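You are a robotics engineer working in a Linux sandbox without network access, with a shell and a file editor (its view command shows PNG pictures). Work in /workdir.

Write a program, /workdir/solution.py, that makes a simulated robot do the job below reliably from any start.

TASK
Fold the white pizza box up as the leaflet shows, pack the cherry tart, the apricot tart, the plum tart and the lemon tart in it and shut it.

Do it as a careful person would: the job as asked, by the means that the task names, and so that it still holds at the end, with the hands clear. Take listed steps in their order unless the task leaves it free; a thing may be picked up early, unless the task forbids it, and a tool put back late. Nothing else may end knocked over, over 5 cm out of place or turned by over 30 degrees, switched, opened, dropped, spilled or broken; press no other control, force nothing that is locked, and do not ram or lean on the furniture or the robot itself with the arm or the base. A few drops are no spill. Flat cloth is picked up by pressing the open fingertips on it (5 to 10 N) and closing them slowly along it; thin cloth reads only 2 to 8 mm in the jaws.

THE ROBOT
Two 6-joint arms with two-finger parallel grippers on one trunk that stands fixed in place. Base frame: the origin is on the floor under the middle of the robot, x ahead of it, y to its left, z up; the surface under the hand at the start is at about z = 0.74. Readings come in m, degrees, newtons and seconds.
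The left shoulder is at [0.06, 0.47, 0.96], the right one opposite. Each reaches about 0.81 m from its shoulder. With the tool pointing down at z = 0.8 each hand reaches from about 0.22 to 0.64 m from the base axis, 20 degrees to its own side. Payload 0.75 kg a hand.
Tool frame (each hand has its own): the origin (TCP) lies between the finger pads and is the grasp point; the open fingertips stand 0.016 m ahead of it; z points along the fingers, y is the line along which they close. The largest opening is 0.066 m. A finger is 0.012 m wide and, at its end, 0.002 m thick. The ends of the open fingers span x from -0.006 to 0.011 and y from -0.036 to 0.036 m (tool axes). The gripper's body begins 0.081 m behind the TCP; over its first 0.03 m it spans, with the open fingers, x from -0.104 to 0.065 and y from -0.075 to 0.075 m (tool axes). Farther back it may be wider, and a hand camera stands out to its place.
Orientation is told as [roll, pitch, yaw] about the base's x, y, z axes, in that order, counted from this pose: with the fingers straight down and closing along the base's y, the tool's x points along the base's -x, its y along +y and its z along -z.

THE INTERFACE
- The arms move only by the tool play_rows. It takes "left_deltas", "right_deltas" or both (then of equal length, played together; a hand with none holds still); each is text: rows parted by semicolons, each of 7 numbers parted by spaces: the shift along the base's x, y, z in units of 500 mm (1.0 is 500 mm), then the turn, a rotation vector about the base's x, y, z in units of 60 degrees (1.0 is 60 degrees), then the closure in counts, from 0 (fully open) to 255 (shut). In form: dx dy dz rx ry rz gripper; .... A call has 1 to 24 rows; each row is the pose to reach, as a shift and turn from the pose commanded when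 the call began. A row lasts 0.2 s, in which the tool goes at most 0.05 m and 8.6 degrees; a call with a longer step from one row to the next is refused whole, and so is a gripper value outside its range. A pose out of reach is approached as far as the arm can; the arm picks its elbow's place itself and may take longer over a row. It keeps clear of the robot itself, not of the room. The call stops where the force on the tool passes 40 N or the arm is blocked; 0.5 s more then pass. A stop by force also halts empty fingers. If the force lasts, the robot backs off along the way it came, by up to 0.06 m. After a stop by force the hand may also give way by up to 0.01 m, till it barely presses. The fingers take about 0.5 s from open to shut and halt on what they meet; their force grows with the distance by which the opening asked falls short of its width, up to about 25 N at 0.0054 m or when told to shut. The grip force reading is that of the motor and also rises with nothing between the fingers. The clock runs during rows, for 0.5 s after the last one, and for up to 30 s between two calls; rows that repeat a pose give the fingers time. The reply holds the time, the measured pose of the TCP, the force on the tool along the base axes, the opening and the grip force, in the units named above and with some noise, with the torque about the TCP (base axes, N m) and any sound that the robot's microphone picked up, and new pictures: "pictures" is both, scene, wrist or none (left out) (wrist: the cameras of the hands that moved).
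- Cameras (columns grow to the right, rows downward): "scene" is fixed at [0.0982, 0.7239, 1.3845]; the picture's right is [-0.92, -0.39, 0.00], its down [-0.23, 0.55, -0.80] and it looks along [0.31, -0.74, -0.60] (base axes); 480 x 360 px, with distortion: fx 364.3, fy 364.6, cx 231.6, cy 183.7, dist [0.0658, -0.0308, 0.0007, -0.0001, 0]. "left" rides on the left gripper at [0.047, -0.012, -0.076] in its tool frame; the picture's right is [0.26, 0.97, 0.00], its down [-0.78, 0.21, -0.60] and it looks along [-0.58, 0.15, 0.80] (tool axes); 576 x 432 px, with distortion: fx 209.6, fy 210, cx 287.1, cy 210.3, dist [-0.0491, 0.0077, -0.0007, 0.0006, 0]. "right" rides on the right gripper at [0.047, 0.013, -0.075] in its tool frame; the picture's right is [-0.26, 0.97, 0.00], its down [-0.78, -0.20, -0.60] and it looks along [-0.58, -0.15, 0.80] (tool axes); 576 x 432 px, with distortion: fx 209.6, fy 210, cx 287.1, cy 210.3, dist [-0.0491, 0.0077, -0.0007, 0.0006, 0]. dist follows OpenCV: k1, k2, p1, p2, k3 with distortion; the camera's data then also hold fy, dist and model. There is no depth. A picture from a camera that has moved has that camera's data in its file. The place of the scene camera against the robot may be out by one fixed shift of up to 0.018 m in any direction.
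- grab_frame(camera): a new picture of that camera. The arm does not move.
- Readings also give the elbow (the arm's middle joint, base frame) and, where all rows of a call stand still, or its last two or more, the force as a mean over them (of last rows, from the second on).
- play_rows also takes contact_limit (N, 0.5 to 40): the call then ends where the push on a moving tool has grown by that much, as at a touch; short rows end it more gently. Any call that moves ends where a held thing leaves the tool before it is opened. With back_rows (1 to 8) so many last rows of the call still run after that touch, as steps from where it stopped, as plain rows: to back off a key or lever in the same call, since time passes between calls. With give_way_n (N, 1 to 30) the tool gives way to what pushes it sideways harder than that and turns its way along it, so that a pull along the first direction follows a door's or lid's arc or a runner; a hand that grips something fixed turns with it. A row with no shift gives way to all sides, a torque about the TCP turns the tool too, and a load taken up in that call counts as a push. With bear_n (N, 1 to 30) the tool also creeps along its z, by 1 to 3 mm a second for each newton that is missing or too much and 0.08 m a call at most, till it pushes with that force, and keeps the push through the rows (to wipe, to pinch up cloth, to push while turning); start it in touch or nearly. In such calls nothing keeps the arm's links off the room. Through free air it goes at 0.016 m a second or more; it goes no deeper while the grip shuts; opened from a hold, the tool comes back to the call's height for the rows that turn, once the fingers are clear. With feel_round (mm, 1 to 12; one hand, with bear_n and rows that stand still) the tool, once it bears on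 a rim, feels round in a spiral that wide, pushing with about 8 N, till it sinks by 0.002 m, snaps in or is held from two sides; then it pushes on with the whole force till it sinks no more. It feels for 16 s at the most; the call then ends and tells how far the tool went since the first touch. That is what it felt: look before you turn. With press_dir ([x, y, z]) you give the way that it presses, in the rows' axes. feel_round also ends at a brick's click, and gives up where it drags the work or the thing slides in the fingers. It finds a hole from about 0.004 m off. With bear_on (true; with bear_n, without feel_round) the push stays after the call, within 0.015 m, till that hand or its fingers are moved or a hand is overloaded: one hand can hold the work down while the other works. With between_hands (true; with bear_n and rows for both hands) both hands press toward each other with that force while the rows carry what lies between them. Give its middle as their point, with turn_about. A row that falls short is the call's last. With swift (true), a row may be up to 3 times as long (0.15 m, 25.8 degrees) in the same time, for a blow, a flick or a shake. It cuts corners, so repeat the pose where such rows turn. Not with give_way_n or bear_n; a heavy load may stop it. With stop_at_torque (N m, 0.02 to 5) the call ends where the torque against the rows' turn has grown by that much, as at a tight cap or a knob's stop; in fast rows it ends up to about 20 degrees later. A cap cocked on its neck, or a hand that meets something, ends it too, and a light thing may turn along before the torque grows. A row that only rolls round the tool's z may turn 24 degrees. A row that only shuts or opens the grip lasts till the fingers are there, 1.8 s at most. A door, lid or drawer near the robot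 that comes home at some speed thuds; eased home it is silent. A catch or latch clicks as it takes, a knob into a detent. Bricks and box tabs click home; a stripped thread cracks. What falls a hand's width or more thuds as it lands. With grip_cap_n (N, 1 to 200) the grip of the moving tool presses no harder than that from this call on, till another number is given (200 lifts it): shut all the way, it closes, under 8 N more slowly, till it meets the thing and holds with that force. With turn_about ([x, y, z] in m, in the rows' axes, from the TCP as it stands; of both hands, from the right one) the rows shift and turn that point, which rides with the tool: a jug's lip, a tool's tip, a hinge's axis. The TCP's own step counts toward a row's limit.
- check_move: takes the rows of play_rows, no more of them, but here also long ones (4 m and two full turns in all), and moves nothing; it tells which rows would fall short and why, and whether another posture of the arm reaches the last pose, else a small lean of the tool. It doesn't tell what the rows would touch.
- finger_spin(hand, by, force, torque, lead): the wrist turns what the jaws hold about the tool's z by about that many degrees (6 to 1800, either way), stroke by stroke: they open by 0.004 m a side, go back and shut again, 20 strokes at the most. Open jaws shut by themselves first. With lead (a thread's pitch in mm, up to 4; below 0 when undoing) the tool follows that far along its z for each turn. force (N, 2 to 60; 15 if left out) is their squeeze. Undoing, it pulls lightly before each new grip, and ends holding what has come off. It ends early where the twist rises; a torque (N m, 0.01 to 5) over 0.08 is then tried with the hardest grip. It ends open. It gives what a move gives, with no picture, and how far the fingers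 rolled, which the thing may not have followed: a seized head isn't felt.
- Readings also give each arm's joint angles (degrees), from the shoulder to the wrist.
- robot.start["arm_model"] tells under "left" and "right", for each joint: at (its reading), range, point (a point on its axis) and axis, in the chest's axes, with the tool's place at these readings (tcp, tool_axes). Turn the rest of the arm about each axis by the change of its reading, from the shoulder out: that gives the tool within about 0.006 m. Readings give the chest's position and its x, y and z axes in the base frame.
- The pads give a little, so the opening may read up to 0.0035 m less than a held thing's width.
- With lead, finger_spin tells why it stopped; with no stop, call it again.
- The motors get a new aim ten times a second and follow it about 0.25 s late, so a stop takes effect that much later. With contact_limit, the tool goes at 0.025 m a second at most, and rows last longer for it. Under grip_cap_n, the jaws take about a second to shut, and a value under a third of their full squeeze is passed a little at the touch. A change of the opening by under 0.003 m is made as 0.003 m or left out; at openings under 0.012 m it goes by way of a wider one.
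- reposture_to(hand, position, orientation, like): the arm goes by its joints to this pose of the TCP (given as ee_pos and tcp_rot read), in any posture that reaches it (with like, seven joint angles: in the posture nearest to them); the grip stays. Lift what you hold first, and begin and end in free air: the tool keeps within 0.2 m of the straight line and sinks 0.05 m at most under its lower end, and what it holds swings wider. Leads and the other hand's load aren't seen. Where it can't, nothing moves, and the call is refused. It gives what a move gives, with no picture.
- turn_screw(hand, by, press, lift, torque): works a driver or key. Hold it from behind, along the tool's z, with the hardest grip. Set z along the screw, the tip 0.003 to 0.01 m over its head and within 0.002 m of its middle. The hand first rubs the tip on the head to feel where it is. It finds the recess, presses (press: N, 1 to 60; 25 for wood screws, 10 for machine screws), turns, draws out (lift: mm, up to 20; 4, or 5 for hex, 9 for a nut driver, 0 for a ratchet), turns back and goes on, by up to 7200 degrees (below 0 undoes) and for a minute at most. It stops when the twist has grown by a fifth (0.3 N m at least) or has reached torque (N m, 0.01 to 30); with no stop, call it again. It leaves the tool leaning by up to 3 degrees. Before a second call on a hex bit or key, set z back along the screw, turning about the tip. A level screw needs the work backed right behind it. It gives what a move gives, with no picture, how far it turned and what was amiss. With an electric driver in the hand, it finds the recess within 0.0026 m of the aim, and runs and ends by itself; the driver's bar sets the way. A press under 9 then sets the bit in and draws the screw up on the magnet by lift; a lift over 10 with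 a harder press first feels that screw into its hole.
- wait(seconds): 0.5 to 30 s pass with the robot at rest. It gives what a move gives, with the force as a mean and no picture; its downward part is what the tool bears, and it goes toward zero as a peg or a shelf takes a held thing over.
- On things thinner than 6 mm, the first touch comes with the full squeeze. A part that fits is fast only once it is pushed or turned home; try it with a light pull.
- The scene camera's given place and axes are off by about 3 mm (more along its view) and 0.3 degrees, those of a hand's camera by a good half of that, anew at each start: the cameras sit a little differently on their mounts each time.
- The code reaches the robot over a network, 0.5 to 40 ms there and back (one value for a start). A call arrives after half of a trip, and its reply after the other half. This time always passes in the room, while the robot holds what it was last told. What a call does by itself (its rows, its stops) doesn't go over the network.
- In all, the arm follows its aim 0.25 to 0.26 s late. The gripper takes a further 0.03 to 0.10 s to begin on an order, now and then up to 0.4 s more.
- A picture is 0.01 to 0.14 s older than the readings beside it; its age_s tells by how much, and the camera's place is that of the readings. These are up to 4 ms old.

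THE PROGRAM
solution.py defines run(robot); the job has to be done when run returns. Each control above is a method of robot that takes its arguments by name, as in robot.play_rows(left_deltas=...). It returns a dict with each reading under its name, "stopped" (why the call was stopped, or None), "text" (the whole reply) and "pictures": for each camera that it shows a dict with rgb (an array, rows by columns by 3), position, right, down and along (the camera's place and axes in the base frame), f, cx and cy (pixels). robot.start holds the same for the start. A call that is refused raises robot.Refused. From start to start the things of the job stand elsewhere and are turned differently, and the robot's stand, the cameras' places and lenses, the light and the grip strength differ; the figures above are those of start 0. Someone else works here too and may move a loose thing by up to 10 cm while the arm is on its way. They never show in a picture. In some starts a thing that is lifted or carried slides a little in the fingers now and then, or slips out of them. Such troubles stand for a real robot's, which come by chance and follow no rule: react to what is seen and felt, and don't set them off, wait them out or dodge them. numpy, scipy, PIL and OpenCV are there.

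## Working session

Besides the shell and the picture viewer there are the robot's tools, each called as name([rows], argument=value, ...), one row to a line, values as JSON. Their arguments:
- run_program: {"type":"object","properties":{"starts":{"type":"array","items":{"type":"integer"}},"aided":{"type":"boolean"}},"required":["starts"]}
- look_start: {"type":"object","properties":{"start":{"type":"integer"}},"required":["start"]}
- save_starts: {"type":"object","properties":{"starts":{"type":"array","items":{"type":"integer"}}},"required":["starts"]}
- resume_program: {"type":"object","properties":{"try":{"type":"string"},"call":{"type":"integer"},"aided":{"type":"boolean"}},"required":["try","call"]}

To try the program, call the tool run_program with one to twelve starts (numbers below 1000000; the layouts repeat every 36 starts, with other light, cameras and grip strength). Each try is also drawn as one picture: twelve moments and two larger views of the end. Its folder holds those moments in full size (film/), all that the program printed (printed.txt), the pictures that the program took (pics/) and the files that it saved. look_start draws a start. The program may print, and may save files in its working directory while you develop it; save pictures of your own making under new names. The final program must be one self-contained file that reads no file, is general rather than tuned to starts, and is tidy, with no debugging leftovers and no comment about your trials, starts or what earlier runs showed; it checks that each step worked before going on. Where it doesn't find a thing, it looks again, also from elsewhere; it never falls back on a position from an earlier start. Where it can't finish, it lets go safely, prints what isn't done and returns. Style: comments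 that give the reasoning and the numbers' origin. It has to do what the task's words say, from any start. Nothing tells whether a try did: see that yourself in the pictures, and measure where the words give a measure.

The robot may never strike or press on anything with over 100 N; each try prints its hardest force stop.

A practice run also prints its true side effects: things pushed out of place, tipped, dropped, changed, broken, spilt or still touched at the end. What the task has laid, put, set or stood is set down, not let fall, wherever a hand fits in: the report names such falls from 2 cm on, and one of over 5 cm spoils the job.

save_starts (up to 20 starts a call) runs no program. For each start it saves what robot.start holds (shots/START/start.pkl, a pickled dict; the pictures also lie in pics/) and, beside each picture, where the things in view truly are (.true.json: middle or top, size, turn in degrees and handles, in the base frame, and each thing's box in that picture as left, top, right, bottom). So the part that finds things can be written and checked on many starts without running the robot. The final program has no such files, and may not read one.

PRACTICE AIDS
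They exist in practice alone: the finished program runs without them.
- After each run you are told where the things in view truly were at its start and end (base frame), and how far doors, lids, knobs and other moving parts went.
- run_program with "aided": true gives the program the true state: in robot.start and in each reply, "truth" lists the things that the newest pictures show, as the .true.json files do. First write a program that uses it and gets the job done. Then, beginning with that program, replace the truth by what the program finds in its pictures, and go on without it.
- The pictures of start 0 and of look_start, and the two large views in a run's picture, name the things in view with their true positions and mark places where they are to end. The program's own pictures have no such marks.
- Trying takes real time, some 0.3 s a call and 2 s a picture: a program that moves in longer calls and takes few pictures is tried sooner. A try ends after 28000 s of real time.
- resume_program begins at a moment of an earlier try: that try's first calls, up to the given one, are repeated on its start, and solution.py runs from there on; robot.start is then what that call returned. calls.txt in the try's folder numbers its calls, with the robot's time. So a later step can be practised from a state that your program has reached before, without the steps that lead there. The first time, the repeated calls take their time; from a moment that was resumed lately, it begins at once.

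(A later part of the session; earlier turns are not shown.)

```bash
cd /workdir; cat src/c_see.py src/d_move.py src/d_work.py
```

```text
# ---------------------------------------------------------------------------------------------
# Seeing. One Kalman filter holds the errors of both arms and of the scene camera, the place of
# the box and the angle of each fold. Every picture corrects it by the card's edges.

def block(xs, ys, zs):
    return np.array([(x, y, z) for x in xs for y in ys for z in zs]) * MM


def finger_corners(width, s):
    """Corners of a finger in the tool frame: a wedge that thickens toward its root."""
    w = width / 2 / MM
    levels = [((-0.5, 9.5), (0, 2.5), 16), ((-12, 25), (2, 21), -36), ((-17, 32), (3, 25), -49), ((-19, 27), (4, 26), -68)]
    return np.vstack([block(xs, [s * (w + y) for y in ys], [z]) for xs, ys, z in levels])


def arm_solids(arm):
    """Corner points of convex solids that cover an arm: fingers first."""
    p, R, _, points = arm.true_pose(arm.q)
    hand = [finger_corners(arm.width, s) for s in SIDES] + [
        block((-35, 35), (-70, 70), (-70, -125)), block((-110, 65), (-25, 25), (-75, -135)),
        block((-35, 35), (-35, 35), (-125, -225))]
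    cube = block((-45, 45), (-45, 45), (-45, 45))
    links = [np.vstack([points[a] + cube, points[b] + cube]) for a, b in ((0, 1), (1, 2), (2, 4))]
    return [solid @ R.T + p for solid in hand] + links


class View:
    """One picture with its lens; the camera's pose comes from the filter."""

    def __init__(self, name, picture, arm=None):
        self.name, self.picture, self.arm = name, picture, arm
        self.rgb = picture["rgb"]
        self.shade = np.log(cv2.GaussianBlur(self.rgb.mean(2).astype(np.float32), (0, 0), 0.7) + 12)
        self.focal = np.array([picture["f"], picture.get("fy", picture["f"])])
        self.centre = np.array([picture["cx"], picture["cy"]])
        self.dist = np.array(picture.get("dist", np.zeros(5)), float)
        axes = Rotation.from_matrix(np.column_stack([picture[k] for k in ("right", "down", "along")])).as_matrix()
        self.told = np.array(picture["position"], float), axes
        self.eye, self.axes = self.told
        self.slack = np.zeros(6)        # play in the joints, for this picture alone
        if arm:
            self.q, (p, R) = arm.q.copy(), arm.reading
            self.mount = R.T @ (self.eye - p), R.T @ axes

    def project(self, points):
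        """Pixels of points, and whether each lies before the camera and in the picture."""
        local = (points - self.eye) @ self.axes
        xy = local[:, :2] / np.maximum(local[:, 2:], 0.004)
        r2 = (xy ** 2).sum(1, keepdims=True)
        k1, k2, p1, p2, k3 = self.dist
        r = np.minimum(r2, 3.5 if self.arm else 1.0)    # the lens model holds only so far out
        cross = 2 * xy[:, :1] * xy[:, 1:]
        tangential = (r2 == r) * (cross * [p1, p2] + (r + 2 * xy ** 2) * [p2, p1])
        pixels = (xy * (1 + r * (k1 + r * (k2 + r * k3))) + tangential) * self.focal + self.centre
        inside = (pixels > 3).all(1) & (pixels < np.array(self.shade.shape[::-1]) - 4).all(1)
        return pixels, inside & (local[:, 2] > 0.02)

    def rays(self, pixels):
        K = np.array([[self.focal[0], 0, self.centre[0]], [0, self.focal[1], self.centre[1]], [0, 0, 1]])
        xy = cv2.undistortPointsIter(np.array(pixels, float).reshape(-1, 1, 2), K, self.dist,
                                     None, None, (cv2.TERM_CRITERIA_COUNT, 20, 0)).reshape(-1, 2)
        return np.column_stack([xy, np.ones(len(xy))]) @ self.axes.T

    def on_level(self, pixels, z):
        rays = self.rays(pixels)
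        return self.eye + rays * ((z - self.eye[2]) / np.minimum(rays[:, 2], -1e-3))[:, None]

    def hide(self, solids):
        """Mark the pixels behind these solids as unusable."""
        mask = np.zeros(self.shade.shape, np.uint8)
        for corners in solids:
            depth = (corners - self.eye) @ self.axes[:, 2] - 0.005
            a, b = np.nonzero((depth[:, None] > 0) & (depth[None] <= 0))
            cuts = corners[a] + (corners[b] - corners[a]) * (depth[a] / (depth[a] - depth[b]))[:, None]
            front = np.vstack([corners[depth > 0], cuts])
            if len(front) > 2:
                # straight edges bend in the lens, so points between the corners count too
                between = np.vstack([(front[:, None] * t + front[None] * (1 - t)).reshape(-1, 3) for t in (0.25, 0.5)])
                pixels = np.clip(self.project(between)[0], -20000, 20000)
                cv2.fillConvexPoly(mask, cv2.convexHull(pixels.astype(np.int32)), 1)
        if self.arm:
            mask[int(0.8 * len(mask)):] = 1             # the finger rail
        self.hidden = cv2.dilate(mask, np.ones((11, 11) if self.arm else (5, 5), np.uint8))

    def across(self, points, along):
        """Pixels, image normals, and pixels per metre across lines through these points."""
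        pixels, seen = self.project(points)
        slopes = np.stack([(self.project(points + 1e-4 * e)[0] - pixels) / 1e-4 for e in np.eye(3)], 2)
        tangent = np.einsum("nij,nj->ni", slopes, along)
        normal = tangent[:, ::-1] * [1, -1] / (np.linalg.norm(tangent, axis=1)[:, None] + 1e-9)
        return pixels, seen, normal, np.einsum("ni,nij->nj", normal, slopes), np.linalg.norm(tangent, axis=1)

    def profiles(self, pixels, normal, half):
        """Brightness (log) across lines in half-pixel steps, and where it may be used."""
        steps = np.arange(-half, half + 0.1, 0.5)
        rows, cols = (pixels[:, i:i + 1] + normal[:, i:i + 1] * steps for i in (1, 0))
        shade = sum(map_coordinates(self.shade, [rows + d * normal[:, :1], cols - d * normal[:, 1:]],
                                    order=1, mode="nearest") for d in (-2, 0, 2)) / 3
        return steps, shade, map_coordinates(self.hidden, [rows, cols], order=0, cval=1) == 0


def peak(steps, score, strength):
    """Place of each row's highest score, refined on the parabola through its strength."""
    k = np.clip(score.argmax(1), 1, len(steps) - 2)
    a, b, c = (strength[np.arange(len(k)), k + d] for d in (-1, 0, 1))
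    bend = np.minimum(a - 2 * b + c, -1e-9)
    found = (score[np.arange(len(k)), k] > 0) & (b >= a) & (b >= c)
    return steps[k] + np.clip(0.25 * (a - c) / bend, -0.25, 0.25), b, found


ARM_STATE = {"left": slice(0, 24), "right": slice(24, 48)}
SCENE, PLACE, TILT, FOLDS = slice(48, 54), slice(54, 57), slice(57, 60), slice(60, 60 + len(NAMES))
SIZE = FOLDS.stop
YAW = TILT.start + 2


class World:
    def __init__(self, start):
        self.x = np.zeros(SIZE)
        self.x[PLACE.start + 2] = TABLE + CARD / 2
        self.P = np.diag(np.r_[ARM_SPREAD, ARM_SPREAD, [10 * MM] * 3, [0.3 * DEG] * 3, 0.02, 0.02, 0.3 * MM,
                               0.05 * DEG, 0.05 * DEG, 3 * DEG, [0.2 * DEG] * len(NAMES)] ** 2)
        self.arms = {hand: Arm(hand, start, self.x[ARM_STATE[hand]]) for hand in HANDS}

    # ---- the box as now believed

    def box_axes(self):
        return turn(np.r_[self.x[TILT][:2], 0]) @ turn(UP * self.x[YAW])

    def at(self, x, y, z=0.0):
        """Base-frame point for millimetres in the box's frame, z counted from the table."""
        return np.r_[self.x[PLACE][:2], TABLE] + self.towards(x, y, z) * MM

    def towards(self, x, y, z=0.0):
        return turn(UP * self.x[YAW]) @ np.array([x, y, z], float)

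    def local(self, point):
        return turn(UP * self.x[YAW]).T @ (point - self.at(0, 0)) / MM

    def angle(self, name):
        return self.x[FOLDS][NAMES.index(name)] / DEG

    def doubt(self, name):
        k = FOLDS.start + NAMES.index(name)
        return np.sqrt(self.P[k, k]) / DEG

    def frames(self, **angles):
        folds = self.x[FOLDS].copy()
        for name, angle in angles.items():
            folds[NAMES.index(name)] = angle * DEG
        return panel_frames(self.box_axes(), self.x[PLACE], folds)

    def reset(self, k, value, spread):
        self.x[k] = value
        self.P[k, :] = self.P[:, k] = 0
        self.P[k, k] = spread ** 2

    def expect(self, name, angle, spread):
        self.reset(FOLDS.start + NAMES.index(name), angle * DEG, spread * DEG)

    def loosen(self, shift, yaw, fold=0.0):
        """Allow for the box having slid (mm, degrees) and for its raised folds having crept."""
        for k, spread in ((PLACE.start, shift * MM), (PLACE.start + 1, shift * MM), (YAW, yaw * DEG)):
            self.P[k, k] += spread ** 2
        for k in range(FOLDS.start, SIZE):
            self.P[k, k] += (fold * DEG) ** 2 * (abs(self.x[k]) > 3 * DEG)

    # ---- cameras

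    def view(self, name, picture):
        view = View(name, picture, self.arms.get(name))
        self.aim(view)
        solids = {hand: arm_solids(arm) for hand, arm in self.arms.items()}
        view.hide([s for hand in HANDS for s in (solids[hand][:2] + solids[hand][5:7] if hand == name else solids[hand])])
        return view

    def aim(self, view):
        """Set the view's true pose; return how its shift and turn follow the state and the slack."""
        by_state, by_slack = np.zeros((6, SIZE)), np.zeros((6, 6))
        if view.arm is None:
            view.eye, view.axes = view.told[0] + self.x[SCENE][:3], turn(self.x[SCENE][3:]) @ view.told[1]
            by_state[:, SCENE] = np.eye(6)
            return by_state, by_slack
        arm, e = view.arm, view.arm.errors
        p, R, axes, points = arm.true_pose(view.q, view.slack)
        view.eye, view.axes = p + R @ (view.mount[0] + e[EYE_SHIFT]), R @ turn(e[EYE_TURN]) @ view.mount[1]
        by_slack = np.vstack([np.cross(axes, view.eye - points).T, axes.T])
        J = by_state[:, ARM_STATE[arm.name]]
        J[:, ZERO], J[:, FLEX] = by_slack, by_slack * levers(p, R, axes, points)
        J[:3, FOOT_SHIFT], J[:3, EYE_SHIFT], J[3:, EYE_TURN] = np.eye(3), R, R
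        J[:, FOOT_TURN] = np.vstack([-skew(view.eye - points[0]), np.eye(3)])
        return by_state, by_slack

    # ---- measuring

    def marks_in(self, view, frames, chosen=slice(None)):
        """The marks that this view should show, and what each should look like."""
        panel, kind = MARK_PANEL[chosen], MARK_KIND[chosen]
        Rs, ts = (np.array([frames[name][i] for name in NAMES]) for i in (0, 1))
        R = Rs[panel]
        points = np.einsum("nij,nj->ni", R, MARK_POINT[chosen]) + ts[panel]
        out, face = np.einsum("nij,nj->ni", R, MARK_OUT[chosen]), R[:, :, 2]
        _, seen, normal, slope, stretch = view.across(points, np.cross(face, out))
        scale = np.linalg.norm(slope, axis=1) + 1e-9
        facing = (slope * out).sum(1) / scale
        normal, slope = (v * np.where(facing < 0, -1, 1)[:, None] for v in (normal, slope))
        distance = np.linalg.norm(points - view.eye, axis=1)
        seen &= (np.abs(facing) > 0.08) & (first_hit(frames, view.eye, points)[1] > distance - 4 * MM)
        # the outline of thick card is the edge of whichever face lies farther out in the picture
        rim = points + face * (np.sign((slope * face).sum(1)) * CARD / 2)[:, None]
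        beyond = slope / scale[:, None] ** 2
        behind = first_hit(frames, view.eye, rim + 1.5 * beyond)[0]
        clear = (behind < 0) & (first_hit(frames, view.eye, rim + 5 * beyond)[0] < 0)
        level = (behind >= 0) & (np.abs((Rs[behind, :, 2] * face).sum(1)) > 0.97)
        line = (kind == SLOT) | (kind == HINGE) & level
        step = (behind >= 0) & ~level & ~line
        nearer = points + face * (np.sign(((view.eye - points) * face).sum(1)) * CARD / 2)[:, None]
        points = np.where((line | step & (kind == HINGE))[:, None], nearer, rim)
        pixels = view.project(points)[0]
        # marks that crowd in the picture repeat one another
        weight = np.minimum(1.0, stretch * 5.5 * MM / 7)
        keep = seen & (clear & ~line | line | step)
        marks = dict(panel=panel, kind=kind, points=points, pixels=pixels, normal=normal, slope=slope,
                     clear=clear & ~line, line=line, weight=weight)
        return {key: value[keep] for key, value in marks.items()}

    def strengths(self, view, marks, half):
        """How much each place across the marks looks as it should; 1 is the least that counts."""
        steps, shade, usable = view.profiles(marks["pixels"], marks["normal"], half + 4)
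        fall = -2 * gaussian_filter1d(shade, 1.5, axis=1, order=1)
        dip = gaussian_filter1d(shade - shade.mean(1, keepdims=True), 5, axis=1, order=2, truncate=5) * 25
        slot, clear, line = (m[:, None] for m in (marks["kind"] == SLOT, marks["clear"], marks["line"]))
        # card is over twice as bright as the table; folds and creases differ by a few per cent
        strength = np.where(clear, fall / 0.06, np.where(line, dip / np.where(slot, 0.05, 0.008), np.abs(fall) / 0.012))
        strength[~clear & ~slot & (np.abs(gaussian_filter1d(np.abs(fall), 4, axis=1)) > 0.07)] = 0
        return steps[8:-8], strength[:, 8:-8] * usable[:, 8:-8], usable[:, 8:-8]

    def jacobian(self, view, frames, marks):
        """Change of each mark's place across its line with the state and the view's slack."""
        points, slope = marks["points"], marks["slope"]
        by_state, by_slack = self.aim(view)
        by_camera = -np.hstack([slope, np.cross(points - view.eye, slope)])
        H = by_camera @ by_state
        H[:, PLACE], H[:, TILT] = slope, np.cross(points - self.x[PLACE], slope)
        for k, name in enumerate(NAMES[1:], 1):
            (R, t), (_, point, axis, _) = frames[name], PANELS[name]
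            H[:, FOLDS.start + k] = MOVED_BY[marks["panel"], k] * (np.cross(points - R @ point - t, slope) @ (R @ axis))
        return H, by_camera @ by_slack

    def update(self, views, play=0.3):
        """Fit the state to the views; play is the joints' expected slack in degrees.

        Returns the share of the card's outline against the table that was found in place.
        """
        n = SIZE + 6 * len(views)
        prior = np.zeros((n, n))
        prior[:SIZE, :SIZE], prior[SIZE:, SIZE:] = self.P, np.eye(n - SIZE) * (play * DEG) ** 2
        start, inverse = np.r_[self.x, np.zeros(n - SIZE)], np.linalg.inv(prior)
        state, settled = start.copy(), 0
        # the search band starts as wide as the doubt and narrows to the sharpness of an edge
        for narrow in (1, 0.8, 0.6, 0.45, 0.3, 0.2, 0.12, 0.06, 0, 0):
            frames, information, pull, tally = self.frames(), inverse.copy(), inverse @ (start - state), np.zeros(2)
            for i, view in enumerate(views):
                self.aim(view)
                marks = self.marks_in(view, frames)
                if not len(marks["panel"]):
                    continue
                H = np.zeros((len(marks["panel"]), n))
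                H[:, :SIZE], H[:, SIZE + 6 * i:SIZE + 6 * i + 6] = self.jacobian(view, frames, marks)
                band = 1.2 + narrow * np.minimum(np.sqrt(((H @ prior) * H).sum(1)), 16)
                steps, strength, usable = self.strengths(view, marks, np.ceil(2.5 * band.max()))
                near = np.exp(-0.5 * (steps / (1.5 * band[:, None])) ** 2) * (np.abs(steps) < 2.5 * band[:, None])
                offset, found, ok = peak(steps, np.sqrt(np.maximum(strength, 0)) * (strength > 1) * near, strength)
                sure = marks["clear"] | (marks["kind"] == SLOT)
                ok &= sure | (band < 4)                 # faint lines are mistaken from afar
                noise = np.where(sure, 1.0, 2.5) * np.maximum(1, band / 2)
                weight = ok * marks["weight"] / noise ** 2 / (1 + (offset / band) ** 2) ** 2
                information += (H * weight[:, None]).T @ H
                pull += H.T @ (weight * offset)
                counted = marks["clear"] * usable[:, len(steps) // 2] * marks["weight"]
                tally += (counted * ok * (np.abs(offset) < 1.5)).sum(), counted.sum()
            state += np.linalg.solve(information, pull)
            self.x[:] = state[:SIZE]
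            for i, view in enumerate(views):
                view.slack = state[SIZE + 6 * i:SIZE + 6 * i + 6].copy()
        self.P = np.linalg.inv(information)[:SIZE, :SIZE]
        for view in views:
            self.aim(view)
        return tally[0] / max(tally[1], 10)


# ---------------------------------------------------------------------------------------------
# Moving. Paths are laid out for the true fingertips, turned into joint angles, and sent with
# the lead that the soft joints need.

class Halted(Exception):
    """A call ended early: by force, by a blocked arm or by a row out of reach."""


def frame(z, y):
    """Tool axes with z as given and y as near to the given one as can be."""
    z = unit(z)
    y = unit(y - z * np.dot(y, z))
    return np.column_stack([np.cross(y, z), y, z])


def counts(opening):
    """Closure for an opening; measured to be linear within a millimetre."""
    return int(np.clip(round(255 * (1 - opening / FULL_WIDTH)), 0, 255))


def between(a, b, t):
    return a[0] + (b[0] - a[0]) * t, turn(turn_of(b[1] @ a[1].T) * t) @ a[1]


def steps_apart(a, b, stride, swing):
    return max(np.linalg.norm(b[0] - a[0]) / stride, np.linalg.norm(turn_of(b[1] @ a[1].T)) / swing)


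class Rig:
    def __init__(self, robot):
        self.robot = robot
        self.world = World(robot.start)
        self.arms = self.world.arms

    def take(self, reply):
        for arm in self.arms.values():
            arm.read(reply)
        return reply

    def jump(self, hand, q):
        """Go by the joints through free air; afterwards the commanded pose is known exactly."""
        arm = self.arms[hand]
        way = np.clip((q - arm.q) / (0.3 * DEG), -1, 1)
        p, R = arm.chain.forward(q + arm.lead(q, way))[:2]
        angles = Rotation.from_matrix(R @ DOWNWARD).as_euler("xyz", degrees=True)
        self.take(self.robot.reposture_to(hand=hand, position=p.tolist(), orientation=angles.tolist(),
                                          like=np.degrees(np.insert(q, 2, 0)).tolist()))
        arm.goal, arm.way, arm.sent = q, way, (p, R)

    def play(self, tracks, glide=1.0, **options):
        """tracks: hand -> one (joint angles, opening) a row; the shorter track waits at its end.

        Each joint is led by its friction (times glide) while it turns. The lead is taken back
        at the end, so that a hand at rest presses with just what its lag is worth.
        """
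        length = max(map(len, tracks.values()))
        rows = {hand: [] for hand in tracks}
        for hand in tracks:
            self.arms[hand].way = np.zeros(6)
        goals = {hand: self.arms[hand].goal for hand in tracks}
        for i in range(length + 2):
            targets = {}
            for hand, track in tracks.items():
                arm = self.arms[hand]
                before = arm.goal + arm.give(arm.goal, arm.push)
                arm.goal, arm.opening, arm.push = track[min(i, len(track) - 1)]
                q = arm.goal + arm.give(arm.goal, arm.push)
                moving = np.abs(arm.goal - goals[hand]) > 0.05 * DEG
                arm.way = np.clip(arm.way + np.where(moving, arm.goal - goals[hand], q - before) / (0.1 * DEG), -1, 1)
                goals[hand] = arm.goal
                last = rows[hand][-1][0] if rows[hand] else arm.sent
                targets[hand] = last, arm.chain.forward(q + arm.lead(q, arm.way * glide * (i <= len(track))))[:2]
            parts = int(max(steps_apart(a, b, 0.048, 8.3 * DEG) for a, b in targets.values())) + 1
            for hand, (a, b) in targets.items():
                rows[hand] += [(between(a, b, k / parts), counts(self.arms[hand].opening)) for k in range(1, parts + 1)]
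        length = max(map(len, rows.values()))
        for first in range(0, length, 24):
            texts = {}
            for hand in rows:
                arm, chunk = self.arms[hand], rows[hand][first:first + 24]
                texts[hand + "_deltas"] = "; ".join(
                    " ".join(f"{v:.6f}" for v in np.r_[(p - arm.sent[0]) / 0.5, turn_of(R @ arm.sent[1].T) / (60 * DEG)])
                    + f" {closure}" for (p, R), closure in chunk)
                arm.sent = chunk[-1][0]
            reply = self.take(self.robot.play_rows(**texts, **options))
            if reply["stopped"] or "out of reach" in reply["text"]:
                raise Halted(reply["stopped"] or "out of reach")
        return reply

    def track(self, hand, path, stride):
        """Rows along straight lines through the poses (tip, axes[, opening]) of a path."""
        arm = self.arms[hand]
        q, opening, push, rows = arm.goal, arm.opening, arm.push, []
        last = arm.tip_pose(q)
        for pose in path:
            opening = pose[2] if len(pose) > 2 else opening
            change = (pose[3] if len(pose) > 3 else 0) - push
            parts = int(max(steps_apart(last, pose, stride, min(6 * DEG, stride * 12)), np.linalg.norm(change) / 6)) + 1
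            for k in range(1, parts + 1):
                q, miss = arm.joints_for(*between(last, pose, k / parts), q)
                if miss > 1 * MM:
                    raise Halted("a pose is out of reach")
                rows.append((q, opening, push + change * k / parts))
            last, push = pose, push + change
        return rows

    def move(self, stride=0.03, left=None, right=None, **options):
        paths = {"left": left, "right": right}
        return self.play({hand: self.track(hand, path, stride) for hand, path in paths.items() if path}, **options)

    def learn(self, hand):
        """In free air: take what the joints fell short by into their lead."""
        arm = self.arms[hand]
        short = np.clip(arm.goal - arm.q, -0.6 * DEG, 0.6 * DEG)
        arm.trim += 0.7 * short * np.array([1 - arm.way, 1 + arm.way]) / 2
        arm.goal = arm.q.copy()

    def look(self, *cameras, play=0.3):
        views = [self.world.view(name, self.robot.grab_frame(camera=name)["pictures"][name]) for name in cameras]
        return self.world.update(views, play), views


# ---------------------------------------------------------------------------------------------
# Folding.

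class Failed(Exception):
    """A step did not have the effect that it should."""


class Crease:
    """Poses of a hand that works across a crease, with one finger inside it and one outside."""

    def __init__(self, rig, hand, place, out, flip):
        self.rig, self.hand, self.arm = rig, hand, rig.arms[hand]
        self.place, self.out, self.flip = place, out, flip     # box frame; flip: sign of tool y along out
        self.level = CARD / MM

    def pose(self, tilt, width, ask=None, press=0.0, inset=1.5, rise=0.0):
        """Inner fingertip inset (mm) from the crease; a positive tilt leans the hand over the box."""
        world = self.rig.world
        out = world.towards(*self.out)
        across = out * np.cos(tilt * DEG) + UP * np.sin(tilt * DEG)
        R = frame(out * np.sin(tilt * DEG) - UP * np.cos(tilt * DEG), across * self.flip)
        inner = world.at(*self.place, self.level + rise) - out * inset * MM
        return inner + across * width / 2 * MM, R, (width if ask is None else ask) * MM, -UP * press

    def inner_tip(self):
        """Inset and height (mm) of the inner fingertip as read."""
        tip, R = self.arm.tip_pose()
        x, y, z = self.rig.world.local(tip - R[:, 1] * self.flip * self.arm.width / 2)
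        return -np.dot(np.subtract((x, y), self.place), self.out), z

    def move(self, *path, stride=0.006, **options):
        return self.rig.move(stride, **{self.hand: path}, **options)

    @property
    def width(self):
        return self.arm.width / MM
```

```bash
cd /workdir; cat src/z_dbg.py src/x_common.py; cat mk.sh o.sh; for e in 23 26 27 28 30; do echo "--- e$e"; cat src/e$e.py; done
```

```text
# ======== development only ========
import sys, pickle, time, traceback, os
np.set_printoptions(precision=1, suppress=True, linewidth=220)
class Proxy:
    def __init__(s, robot):
        s._r = robot; s.start = robot.start; s.Refused = robot.Refused; s.log = []; s.tag = ''; s.truth = {}; s.rig = None
        s.seen(robot.start)
    def seen(s, rep):
        s.fresh = set()
        for t in rep.get('truth') or []:
            s.truth[t['name']] = t; s.fresh.add(t['name'])
    def __getattr__(s, name):
        def call(**kw):
            try: rep = getattr(s._r, name)(**kw)
            except Exception as e:
                s.log.append({'name': name, 'args': kw, 'rep': {}, 'refused': str(e), 'tag': s.tag}); print('REFUSED', name, str(e)[:300]); raise
            s.log.append({'name': name, 'args': kw, 'rep': rep, 'tag': s.tag})
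            if s.rig: s.log[-1]['state'] = dict(x=s.rig.world.x.copy(), arms={h: dict(goal=a.goal.copy(), way=a.way.copy(), trim=a.trim.copy(), sent=a.sent) for h, a in s.rig.arms.items()})
            if rep.get('pictures'): s.seen(rep)
            if rep.get('stopped'): print(len(s.log), 'STOPPED', rep['stopped'])
            for line in rep.get('text', '').split('\n'):
                if 'sound' in line.lower() or 'heard' in line.lower() or 'reach' in line or 'short' in line: print(len(s.log), 'TEXT', line[:300])
            return rep
        return call
TRUE = {'front': 'front wall', 'top': 'wall top', 'inner': 'inner wall', 'back': 'back wall', 'lid': 'lid', 'flap': 'lid flap'}
for _s, _n in (('+', 'right'), ('-', 'left')):
    TRUE.update({'side' + _s: _n + ' side', 'front ear' + _s: _n + ' front ear', 'back ear' + _s: _n + ' back ear', 'wing' + _s: _n + ' lid wing'})
def true_angles(P):
    return {n: P.truth['white pizza box ' + t].get('now') for n, t in TRUE.items() if 'white pizza box ' + t in P.truth}
def true_text(P):
    b = P.truth.get('white pizza box')
    if not b: return ''
    return 'box(%.1f %.1f %.1f y%.1f t%.1f) ' % (*np.array(b['centre']) * 1e3, b['yaw'], b.get('tilt', 0)) + ' '.join(
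        '%s%s=%.1f' % ('' if 'white pizza box ' + TRUE[n] in P.fresh else '?', n.replace('front ear', 'fe').replace('back ear', 'be'), a) for n, a in true_angles(P).items() if abs(a) >= 0.25)
def show(rig, hand, tag=''):
    a, W = rig.arms[hand], rig.world
    rep = next(e['rep'] for e in rig.robot.log[::-1] if hand + '_wrist_force' in e['rep'])
    print(len(rig.robot.log), tag, hand[0], 'tip', W.local(a.tip_pose()[0]), 'lag', W.local(a.tip_pose()[0]) - W.local(a.tip_pose(a.goal)[0]), 'F', np.array(rep[hand + '_wrist_force']), 'w%.1f' % (a.width * 1e3), 'q', np.round(a.q / DEG))
def adopt_truth(rig, pose=False):
    P, W = rig.robot, rig.world
    for n, a in true_angles(P).items():
        if 'white pizza box ' + TRUE[n] in P.fresh: W.expect(n, a, 1.0)
    if pose:
        b = P.truth['white pizza box']; W.x[PLACE][:2] = b['centre'][:2]; W.x[YAW] = b['yaw'] * DEG
def checkpoint(rig, name):
    rig.robot.checks[name] = dict(call=len(rig.robot.log), x=rig.world.x.copy(), P=rig.world.P.copy(), start={k: v for k, v in rig.robot.start.items() if k != 'pictures'},
        arms={h: {k: np.copy(getattr(a, k)) if k != 'sent' else a.sent for k in ('goal', 'sent', 'way', 'trim', 'opening', 'push')} for h, a in rig.arms.items()})
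    print('CHECKPOINT', name, len(rig.robot.log))
def restore(P, path, name):
    c = pickle.load(open(path + '/checks.pkl', 'rb'))[name]; now = P.start
    P.start = c['start']; rig = P.rig = Rig(P); rig.world.x[:] = c['x']; rig.world.P = c['P']
    for h, a in rig.arms.items():
        for k, v in c['arms'][h].items(): setattr(a, k, float(v) if k == 'opening' else v)
    rig.take(now if 'left_ee_pos' in now else P.wait(seconds=0.5))
    return rig
def run(robot):
    sys.stdout = open('out.txt', 'w', buffering=1)
    P = Proxy(robot); P.checks = {}
    try: experiment(P)
    except Exception: print(traceback.format_exc())
    finally:
        pickle.dump({'start': robot.start, 'log': P.log}, open('log.pkl', 'wb')); pickle.dump(P.checks, open('checks.pkl', 'wb'))

def lean(W, dx, dy, yaxis):
    """tool axes: z leaning toward box x by dx deg and y by dy deg"""
    return frame(W.towards(np.tan(dx * DEG), np.tan(dy * DEG), -1), W.towards(*yaxis))
def jumpto(rig, hand, tip, R):
    a = rig.arms[hand]; q, miss = a.joints_for(tip, R, a.q); assert miss < 1e-3, miss
    rig.jump(hand, q)
def finger(point, R, s, w):
    return point - R[:, 1] * s * w / 2, R, w
def calibrate(rig):
    W, P = rig.world, rig.robot
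    adopt_truth(rig, True)
    print('q0', W.update([W.view(n, P.start['pictures'][n]) for n in ('scene', 'left', 'right')]))
    jumpto(rig, 'left', W.at(-20, 300, 200), lean(W, 0, -20, (1, 0, 0)))
    jumpto(rig, 'right', W.at(-20, -220, 200), lean(W, 0, 20, (-1, 0, 0)))
    print(rig.look('scene', 'left', 'right')[0])
    rig.move(left=[(W.at(-20, 200, 100), lean(W, 0, -35, (1, 0, 0)))], right=[(W.at(-40, -150, 100), lean(W, 10, 20, (-1, 0, 0)))])
    for h in HANDS: show(rig, h); rig.learn(h)
    print(rig.look('left', 'right')[0])
def snap(rig, tag, *cams):
    rig.robot.tag = tag
    for c in cams or ('scene',): rig.robot.grab_frame(camera=c)
    print(len(rig.robot.log), tag, true_text(rig.robot))
def panel_pose(W, name, x, y, zdir, ysign, **angles):
    """tip at flat-blank point (x,y) of a panel, tool z along flat direction zdir, closing along the panel normal"""
    R, t = W.frames(**angles)[name]
    return R @ np.array([x, y, 0]) * MM + t, frame(R @ np.r_[zdir, 0], R[:, 2] * ysign)
def force(rig, hand):
    rep = next(e['rep'] for e in rig.robot.log[::-1] if hand + '_wrist_force' in e['rep']); return np.array(rep[hand + '_wrist_force'])
def tips(rig, hand):
    a = rig.arms[hand]; p, R = a.tip_pose(); return [rig.world.local(p + s * R[:, 1] * a.width / 2) for s in SIDES]
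OFFSET = np.array([-1.6, 7.5]) * MM
def sync(rig, *cams, tag='sync'):
    """aided stand-in for observing: truth as the prior, then the filter"""
    P, W = rig.robot, rig.world
    pics = {c: P.grab_frame(camera=c)['pictures'][c] for c in cams}
    b = P.truth['white pizza box']; W.x[PLACE][:2] = np.array(b['centre'][:2]) + OFFSET; W.x[YAW] = b['yaw'] * DEG
    for n, a in true_angles(P).items(): W.expect(n, a, 0.5)
    W.loosen(2, 0.8)
    q = W.update([W.view(c, pics[c]) for c in cams])
    print(len(P.log), tag, 'q%.2f' % q, 'off', (W.x[PLACE][:2] - b['centre'][:2]) / MM, 'yaw%.1f' % (W.x[YAW] / DEG), true_text(P))
def crep(c, tag, pic=True):
    P = c.rig.robot
    print(tag, 'inset %.1f z %.1f' % c.inner_tip(), 'w%.1f' % c.width, 'g', P.log[-1]['rep'].get(c.hand + '_finger_force'), force(c.rig, c.hand), end=' | ')
    if pic: snap(c.rig, tag, c.hand)
    else: print()
def first_bite(c, L):
    t = -np.degrees(2.4 / L)
    c.move(c.pose(t, L + 2, L + 12, inset=3.5, rise=8), c.pose(t, L + 2, L + 12, inset=3.5), c.pose(t, L + 2, L + 12, 6, 3.5), stride=.004)
    c.level = c.inner_tip()[1]
    c.move(c.pose(t, L + 2, L + 7, 6, 3.5), *[c.pose(t, L + 2, L + 2, 6, 3.5)] * 2)
    d = c.inner_tip()[0]
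    c.move(c.pose(t, L + 2, L + 2, 22, d))
    c.move(*[c.pose(t, L + 2, 0, 22, d)] * 5, grip_cap_n=12); crep(c, 'pinch', False)
    for tilt, cap, N in ((13, 12, 21), (22, 16, 20), (28, 19, 17), (52, 19, 16)):
        c.move(c.pose(tilt, c.width, 0, N, c.inner_tip()[0]), stride=.005, grip_cap_n=cap); crep(c, f'a{tilt}', tilt > 50)
        if c.width < L - 10: raise Failed('slipped')
def rebite(c, L, rest, cap):
    d = c.inner_tip()[0]
    c.move(c.pose(rest, c.width, 0, 14, d), stride=.008)
    w = L * np.cos(rest * DEG) + 2
    c.move(c.pose(rest, L + 4, L + 4, 12, d), c.pose(0, L + 4, L + 4, 12, d), c.pose(0, w + 3, w + 3, 20, d), stride=.008, grip_cap_n=cap); crep(c, 'open')
    return d, w
def second_bite(c, L):
    d, w = rebite(c, L, 23, 14)
    c.move(*[c.pose(0, w, 0, 20, d)] * 4); crep(c, 'pinch', False)
    c.move(c.pose(8, c.width, 0, 16, d), c.pose(52, c.width, 0, 14, d), grip_cap_n=17); crep(c, 'b52')
def deep_grip(c, L):
    d, w = rebite(c, L, 35, 20)
    c.move(*[c.pose(0, v, v - 3, 18, d) for v in np.linspace(w, 3, 10)], *[c.pose(0, 2, 0, 18, d)] * 2); crep(c, 'deep')
    return d
def wall_pose(c, theta, r, tilt, ask, press=0.0):
    """middle of the fingertips on a wall at angle theta, r from the hinge"""
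    return c.pose(tilt, 0, ask, press, -r * np.cos(theta * DEG), r * np.sin(theta * DEG) - 1.4)
def overbend(c, d, L, r=24, last=56):
    c.move(c.pose(48, 2, 0, 12, d + 1), stride=.01, grip_cap_n=200); crep(c, 't48')
    c.move(c.pose(-5, 2, 0, 12, d), c.pose(-5, 14, 24, 0, d + 4, 3), wall_pose(c, 72, r, -8, 24), stride=.01); crep(c, 'released')
    c.move(*[wall_pose(c, 74, r, -8, 0)] * 3); crep(c, 'shallow')
    c.move(*[wall_pose(c, 85 + t, r, t, 0, 8) for t in range(0, 50, 8)], stride=.01); crep(c, 's48')
    for t in range(52, last + 1, 4):
        c.move(wall_pose(c, 85 + t, r, t, 0, 8)); crep(c, f's{t}')
    c.move(*[wall_pose(c, 85 + t, r, t, 0, 8) for t in (45, 30, 15, 0)], wall_pose(c, 78, r, -7, 0, 0), stride=.012)
    c.move(*[wall_pose(c, 78, r, -7, 24)] * 2, wall_pose(c, 82, 75, -7, 24), stride=.015); crep(c, 'done')
def ylean(W, deg): return lean(W, 0, deg, (0, 1, 0))
def hold(rig, hand, x, y, deg, N=18, z0=5.5):
    W = rig.world; R = ylean(W, deg)
    rig.move(.03, **{hand: [(W.at(x, y, 75), R, 0), (W.at(x, y, 15), R, 0)]}); rig.learn(hand)
    rig.move(.005, **{hand: [(W.at(x, y, z0), R, 0, -UP * 6)]})
    p = rig.arms[hand].tip_pose()[0]
    rig.move(.005, **{hand: [(p, R, 0, -UP * N)]}); show(rig, hand, 'hold')
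def unhold(rig, hand, z=75):
    a = rig.arms[hand]; p, R = a.tip_pose()
    rig.move(.02, **{hand: [(p, R), (p + UP * z * MM, R)]})
def ear_path(W, end, s, r, angles, R, z=25):
    e = -1 if end == 'front' else 1
    return [(W.at(s * (95.7 - r * np.sin(t * DEG)), e * (93.2 + r * np.cos(t * DEG)), z), R, 0) for t in angles]
def sweep(rig, hand, end, s, deg, last=135):
    W = rig.world; R = ylean(W, deg); r = 43 if end == 'front' else 38
    p0 = ear_path(W, end, s, r + 4, [-32], R)[0]
    rig.move(.03, **{hand: [(p0[0] + UP * .06, R, 0), p0]})
    rig.move(.012, **{hand: ear_path(W, end, s, r, np.linspace(-15, last, 11), R)}); show(rig, hand, 'swept'); snap(rig, 'swept', hand)
    back = ear_path(W, end, s, r, np.linspace(last, 55, 5), R)
    rig.move(.02, **{hand: back + [(back[-1][0] + UP * .06, R, 0)]}); snap(rig, 'rest', hand)
def drag(rig, goal, yaw, spots, N=8):
    W = rig.world
    Rs = {h: ylean(W, spots[h][2]) for h in HANDS}
    rig.move(.03, **{h: [(W.at(*spots[h][:2], 75), Rs[h], 0), (W.at(*spots[h][:2], 15), Rs[h], 0)] for h in HANDS})
    rig.move(.005, **{h: [(W.at(*spots[h][:2], 5.5), Rs[h], 0, -UP * N)] for h in HANDS})
    centre, dyaw = W.at(0, 0), yaw * DEG - W.x[YAW]; paths = {}
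    for h in HANDS:
        p = rig.arms[h].tip_pose()[0]
        pts = [centre + t * (np.r_[goal, TABLE] - centre) + turn(UP * dyaw * t) @ (p - centre) for t in np.linspace(0, 1, 5)]
        paths[h] = [(b, Rs[h], 0, -UP * N + .45 * N * unit(b - a)) for a, b in zip(pts, pts[1:])]
    rig.move(.008, **paths)
    for h in HANDS: show(rig, h, 'dragged')
    rig.move(.02, **{h: [(rig.arms[h].tip_pose()[0], Rs[h]), (rig.arms[h].tip_pose()[0] + UP * .075, Rs[h])] for h in HANDS})
def front_pose(W, y, z, tilt, w, ask=None, push=(0, 0), x=0):
    """outer (lower) fingertip at y inward of the front hinge, z over the table; tilt>0 leans over the box"""
    t = tilt * DEG; inward = W.towards(0, 1); across = inward * np.cos(t) - UP * np.sin(t)
    R = frame(-inward * np.sin(t) - UP * np.cos(t), across)
    return W.at(x, -96.6 + y, z + ZOFF) + across * w / 2 * MM, R, (w if ask is None else ask) * MM, W.towards(0, push[0], -push[1])
ZOFF = 2.6
def recover(rig):
    for h, a in rig.arms.items():
        a.push = -(force(rig, h) if rig.robot.log else np.array(rig.robot.start[h + '_wrist_force']))
        a.sent = a.chain.forward(a.q + a.lead(a.q, np.zeros(6)) + a.give(a.q, a.push))[:2]; a.goal = a.q.copy()
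class Front:
    def __init__(s, rig, N=20):
        s.rig = rig; s.bias = np.zeros(2); s.N = N; s.hold = rig.arms['left'].goal.copy()
    def outer(s):
        y, z = tips(s.rig, 'right')[0][1:]; return np.array([y + 96.6, z - ZOFF])
    def go(s, tag, path, stride=.008, gain=(.8, 0), pic=False):
        rig, W = s.rig, s.rig.world
        poses = [front_pose(W, p[0] + s.bias[0], p[1] + s.bias[1], *p[2:]) for p in path]
        tracks = {'right': rig.track('right', poses, stride)}
        tracks['left'] = [(s.hold, 0, -UP * s.N - .5 * push * [1, 1, 0]) for _, _, push in tracks['right']]
        try: rig.play(tracks)
        except Halted: recover(rig)
        e = np.array(path[-1][:2]) - s.outer(); s.bias += e * gain
        print(tag, 'e', e, 'bias', s.bias, 'w%.1f' % (rig.arms['right'].width / MM), force(rig, 'right'), 'g', rig.robot.log[-1]['rep']['right_finger_force'], end=' | ')
        snap(rig, tag, *(('left', 'right') if pic else ('left',)))
def link(phi, sigma, r, d=38):
    """outer tip on the front wall, inner tip on the inner wall -> (y, z, tilt, w) of the outer tip"""
    top = np.interp(sigma, [47, 100, 130, 160, 180], [1, 15, 35, 65, 90])
    u = lambda a: np.array([-np.cos(a * DEG), np.sin(a * DEG)]); n = lambda a: -u(a + 90)
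    o = np.array([0, 1.4]) + r * u(phi) + 1.4 * n(phi)
    i = np.array([0, 1.4]) + 48 * u(phi) + 6.8 * u(phi + top) + d * u(phi + sigma) + 1.4 * n(phi + sigma)
    return o, i
def two(o, i, push, squeeze=0):
    v = i - o; w = np.linalg.norm(v)
    return (o[0], o[1], -np.degrees(np.arctan2(v[1], v[0])), w, max(0, w - squeeze), push)
#!/bin/bash
cd /workdir; cat src/[a-d]_*.py src/z_dbg.py src/x_common.py "$@" > solution.py && python3 -m py_compile solution.py
#!/bin/bash
# prints the newest run's output; $1 = regex of angle names to hide
cd /workdir; d=$(ls -d runs/*|tail -1); echo $d; cat $d/out.txt | sed -E "s/ \??(${1:-zzz})=[-0-9.]+//g" | grep -v '^ *[~^]*$'
--- e23
def experiment(P):
    rig = restore(P, '/workdir/runs/039_start8', 'lifted'); W = rig.world
    F = Front(rig); F.bias[0] = -1.5
    rig.move(.02, right=[front_pose(W, -100, 110, -20, 66), front_pose(W, -110, 44, -62, 66)]); rig.learn('right')
    F.go('under', [(-62, 19, -62, 66), (-38, 14, -62, 66)], gain=(0, .5))
    def arc(b):
        t = b * DEG; f = .09 * (b - 26)
        return (-40 * np.cos(t) - 1.4 * np.sin(t), 1.4 + 40 * np.sin(t) - 1.4 * np.cos(t), -62, 66, None, (f * np.sin(t), -f * np.cos(t)))
    F.go('arc66', [arc(b) for b in range(30, 67, 6)], gain=(.8, .5))
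    F.go('arc76', [arc(b) for b in (71, 76)], gain=(.8, .5))
    checkpoint(rig, 'arc'); print(F.bias)
    def at(phi, s, r, push, sq=0): return two(*link(phi, s, r), push, sq)
    F.go('touch', [at(76, 47, 40, (4.5, 0))] * 3 + [at(76, 60, 40, (3, 2))])
    F.go('s80', [at(76, s, 40, (1, 4)) for s in (70, 80)])
    F.go('s100', [at(76, s, 40, (0, 6)) for s in (90, 100)])
    F.go('s112', [at(76, s, 38, (0, 10)) for s in (106, 112)], pic=True)
    checkpoint(rig, 'flat'); print(F.bias)
    F.go('s124', [at(76, s, 36, (0, 14)) for s in (118, 124)])
    F.go('s136', [at(77, s, 33, (0, 14)) for s in (130, 136)], pic=True)
--- e26
def experiment(P):
    rig = restore(P, '/workdir/runs/035_start8', 'near'); W = rig.world; a = rig.arms['right']
    c = Crease(rig, 'right', (-91.5, -40), (-1, 0), 1); c.level = 5.2
    def on(t, r, N=0, off=3.5):
        p = c.pose(0, 0, 0, 0, -r * np.cos(t * DEG) - off * np.sin(t * DEG), r * np.sin(t * DEG) - off * np.cos(t * DEG) - 1.4)
        return p[:3] + (W.towards(np.sin(t * DEG), 0, np.cos(t * DEG)) * N,)
    c.move(c.pose(0, 0, 0, 0, -32, 80), stride=.02)
    p, R = rig.arms['left'].tip_pose(); print(W.local(p))
    jumpto(rig, 'left', W.at(0, 180, 120), ylean(W, -30))
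    hold(rig, 'left', 0, 120, -30, 20)
    c.move(c.pose(0, 0, 0, 0, -32, 36), stride=.02); rig.learn('right')
    c.move(*[on(t, 38, (t - 70) / 15) for t in range(70, 136, 8)], stride=.01); crep(c, 't134')
    for t, N in ((142, 6), (148, 10), (154, 15), (160, 20)):
        try: c.move(on(t, 40, N))
        except Halted: recover(rig)
        crep(c, f't{t}')
    c.move(*[on(t, 40, (t - 70) / 15) for t in range(140, 60, -10)], c.pose(0, 0, 0, 0, -32, 80), stride=.012); crep(c, 'rest')
--- e27
def experiment(P):
    rig = restore(P, '/workdir/runs/042_start8', 'flat'); W = rig.world; r = rig.arms['right']
    p, R = r.tip_pose()
    rig.move(.005, right=[(p + W.towards(0, 1) * MM, R, r.opening, -UP * 9)]); snap(rig, 'relax', 'left')
    unhold(rig, 'left', 80); snap(rig, 'free', 'left')
    R = ylean(W, -30)
    rig.move(.03, left=[(W.at(-130, 30, 85), R, 0), (W.at(-125, 30, 40), R, 0)]); rig.learn('left')
    for x, f in ((-101, 1.5), (-97, 3), (-96, 5)):
        rig.move(.006, left=[(W.at(x, 30, 40), R, 0, W.towards(f, 0))]); show(rig, 'left'); snap(rig, 'near', 'left', 'right')
    rig.move(.02, left=[(W.at(-125, 30, 40), R, 0), (W.at(-125, 30, 90), R, 0)]); snap(rig, 'left it', 'left', 'right')
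    checkpoint(rig, 'near')
    R = lean(W, 15, -35, (0, 1, 0))
    rig.move(.03, left=[(W.at(128, 50, 90), R, 0), (W.at(128, 50, 40), R, 0)]); rig.learn('left')
    for x, f in ((105, 1.5), (101, 3), (100, 6)):
        rig.move(.006, left=[(W.at(x, 50, 40), R, 0, W.towards(-f, 0))]); show(rig, 'left'); snap(rig, 'far', 'left', 'right')
    checkpoint(rig, 'far')
--- e28
def experiment(P):
    rig = restore(P, '/workdir/runs/046_start8', 'far'); W = rig.world
    sync(rig, 'right', 'left')
    print(tips(rig, 'right'))
    F = Front(rig); F.N = 0; F.bias[:] = -1.5, 0
    def at(phi, s, r, push, sq=0): return two(*link(phi, s, r), push, sq)
    for s, r, f in ((100, 38, 6), (112, 36, 8), (124, 33, 8), (136, 28, 8), (148, 23, 8), (160, 17, 8), (170, 14, 8), (180, 12, 8)):
        F.go(f's{s}', [at(89, s - 6, r, (0, f)), at(89, s, r, (0, f))], .005, gain=(.5, 0), pic=True)
        if s == 124: checkpoint(rig, 's124')
    checkpoint(rig, 's180')
    p = at(89, 180, 12, (0, 8)); F.go('pinch', [p[:4] + (0, p[5])] * 4, pic=True)
    checkpoint(rig, 'pinched')
    F.go('open', [p[:4] + (24, (0, 0))] * 3, pic=True)
--- e30
def experiment(P):
    rig = restore(P, '/workdir/runs/037_start8', 'ears'); W = rig.world
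    rig.move(left=[(W.at(0, 220, 130), ylean(W, -30), 0)])
    c = Crease(rig, 'right', (0, -144.6), (0, -1), -1); c.level = 5.5
    c.move(c.pose(0, 56, 66, rise=80), c.pose(0, 56, 66, rise=25), stride=.03); rig.learn('right'); sync(rig, 'right')
    L = 55.4; t = -np.degrees(2.4 / L)
    c.move(c.pose(t, L + 2, 66, inset=3.5, rise=8), c.pose(t, L + 2, 66, inset=3.5), c.pose(t, L + 2, 66, 6, 3.5), stride=.004)
    c.level = c.inner_tip()[1]
    c.move(c.pose(t, L + 2, L + 6, 6, 3.5), *[c.pose(t, L + 2, L + 2, 6, 3.5)] * 2)
    d = c.inner_tip()[0]
    c.move(c.pose(t, L + 2, L + 2, 22, d))
    c.move(*[c.pose(t, L + 2, 0, 22, d)] * 5, grip_cap_n=10); crep(c, 'pinch', False)
    for tilt, cap, N in ((13, 10, 22), (22, 10, 22), (30, 10, 21), (40, 10, 19), (52, 10, 17)):
        c.move(c.pose(tilt, c.width, 0, N, c.inner_tip()[0]), stride=.005, grip_cap_n=cap); crep(c, f'a{tilt}')
        if c.width < L - 14: raise Failed('slipped')
    checkpoint(rig, 'bite1')
```

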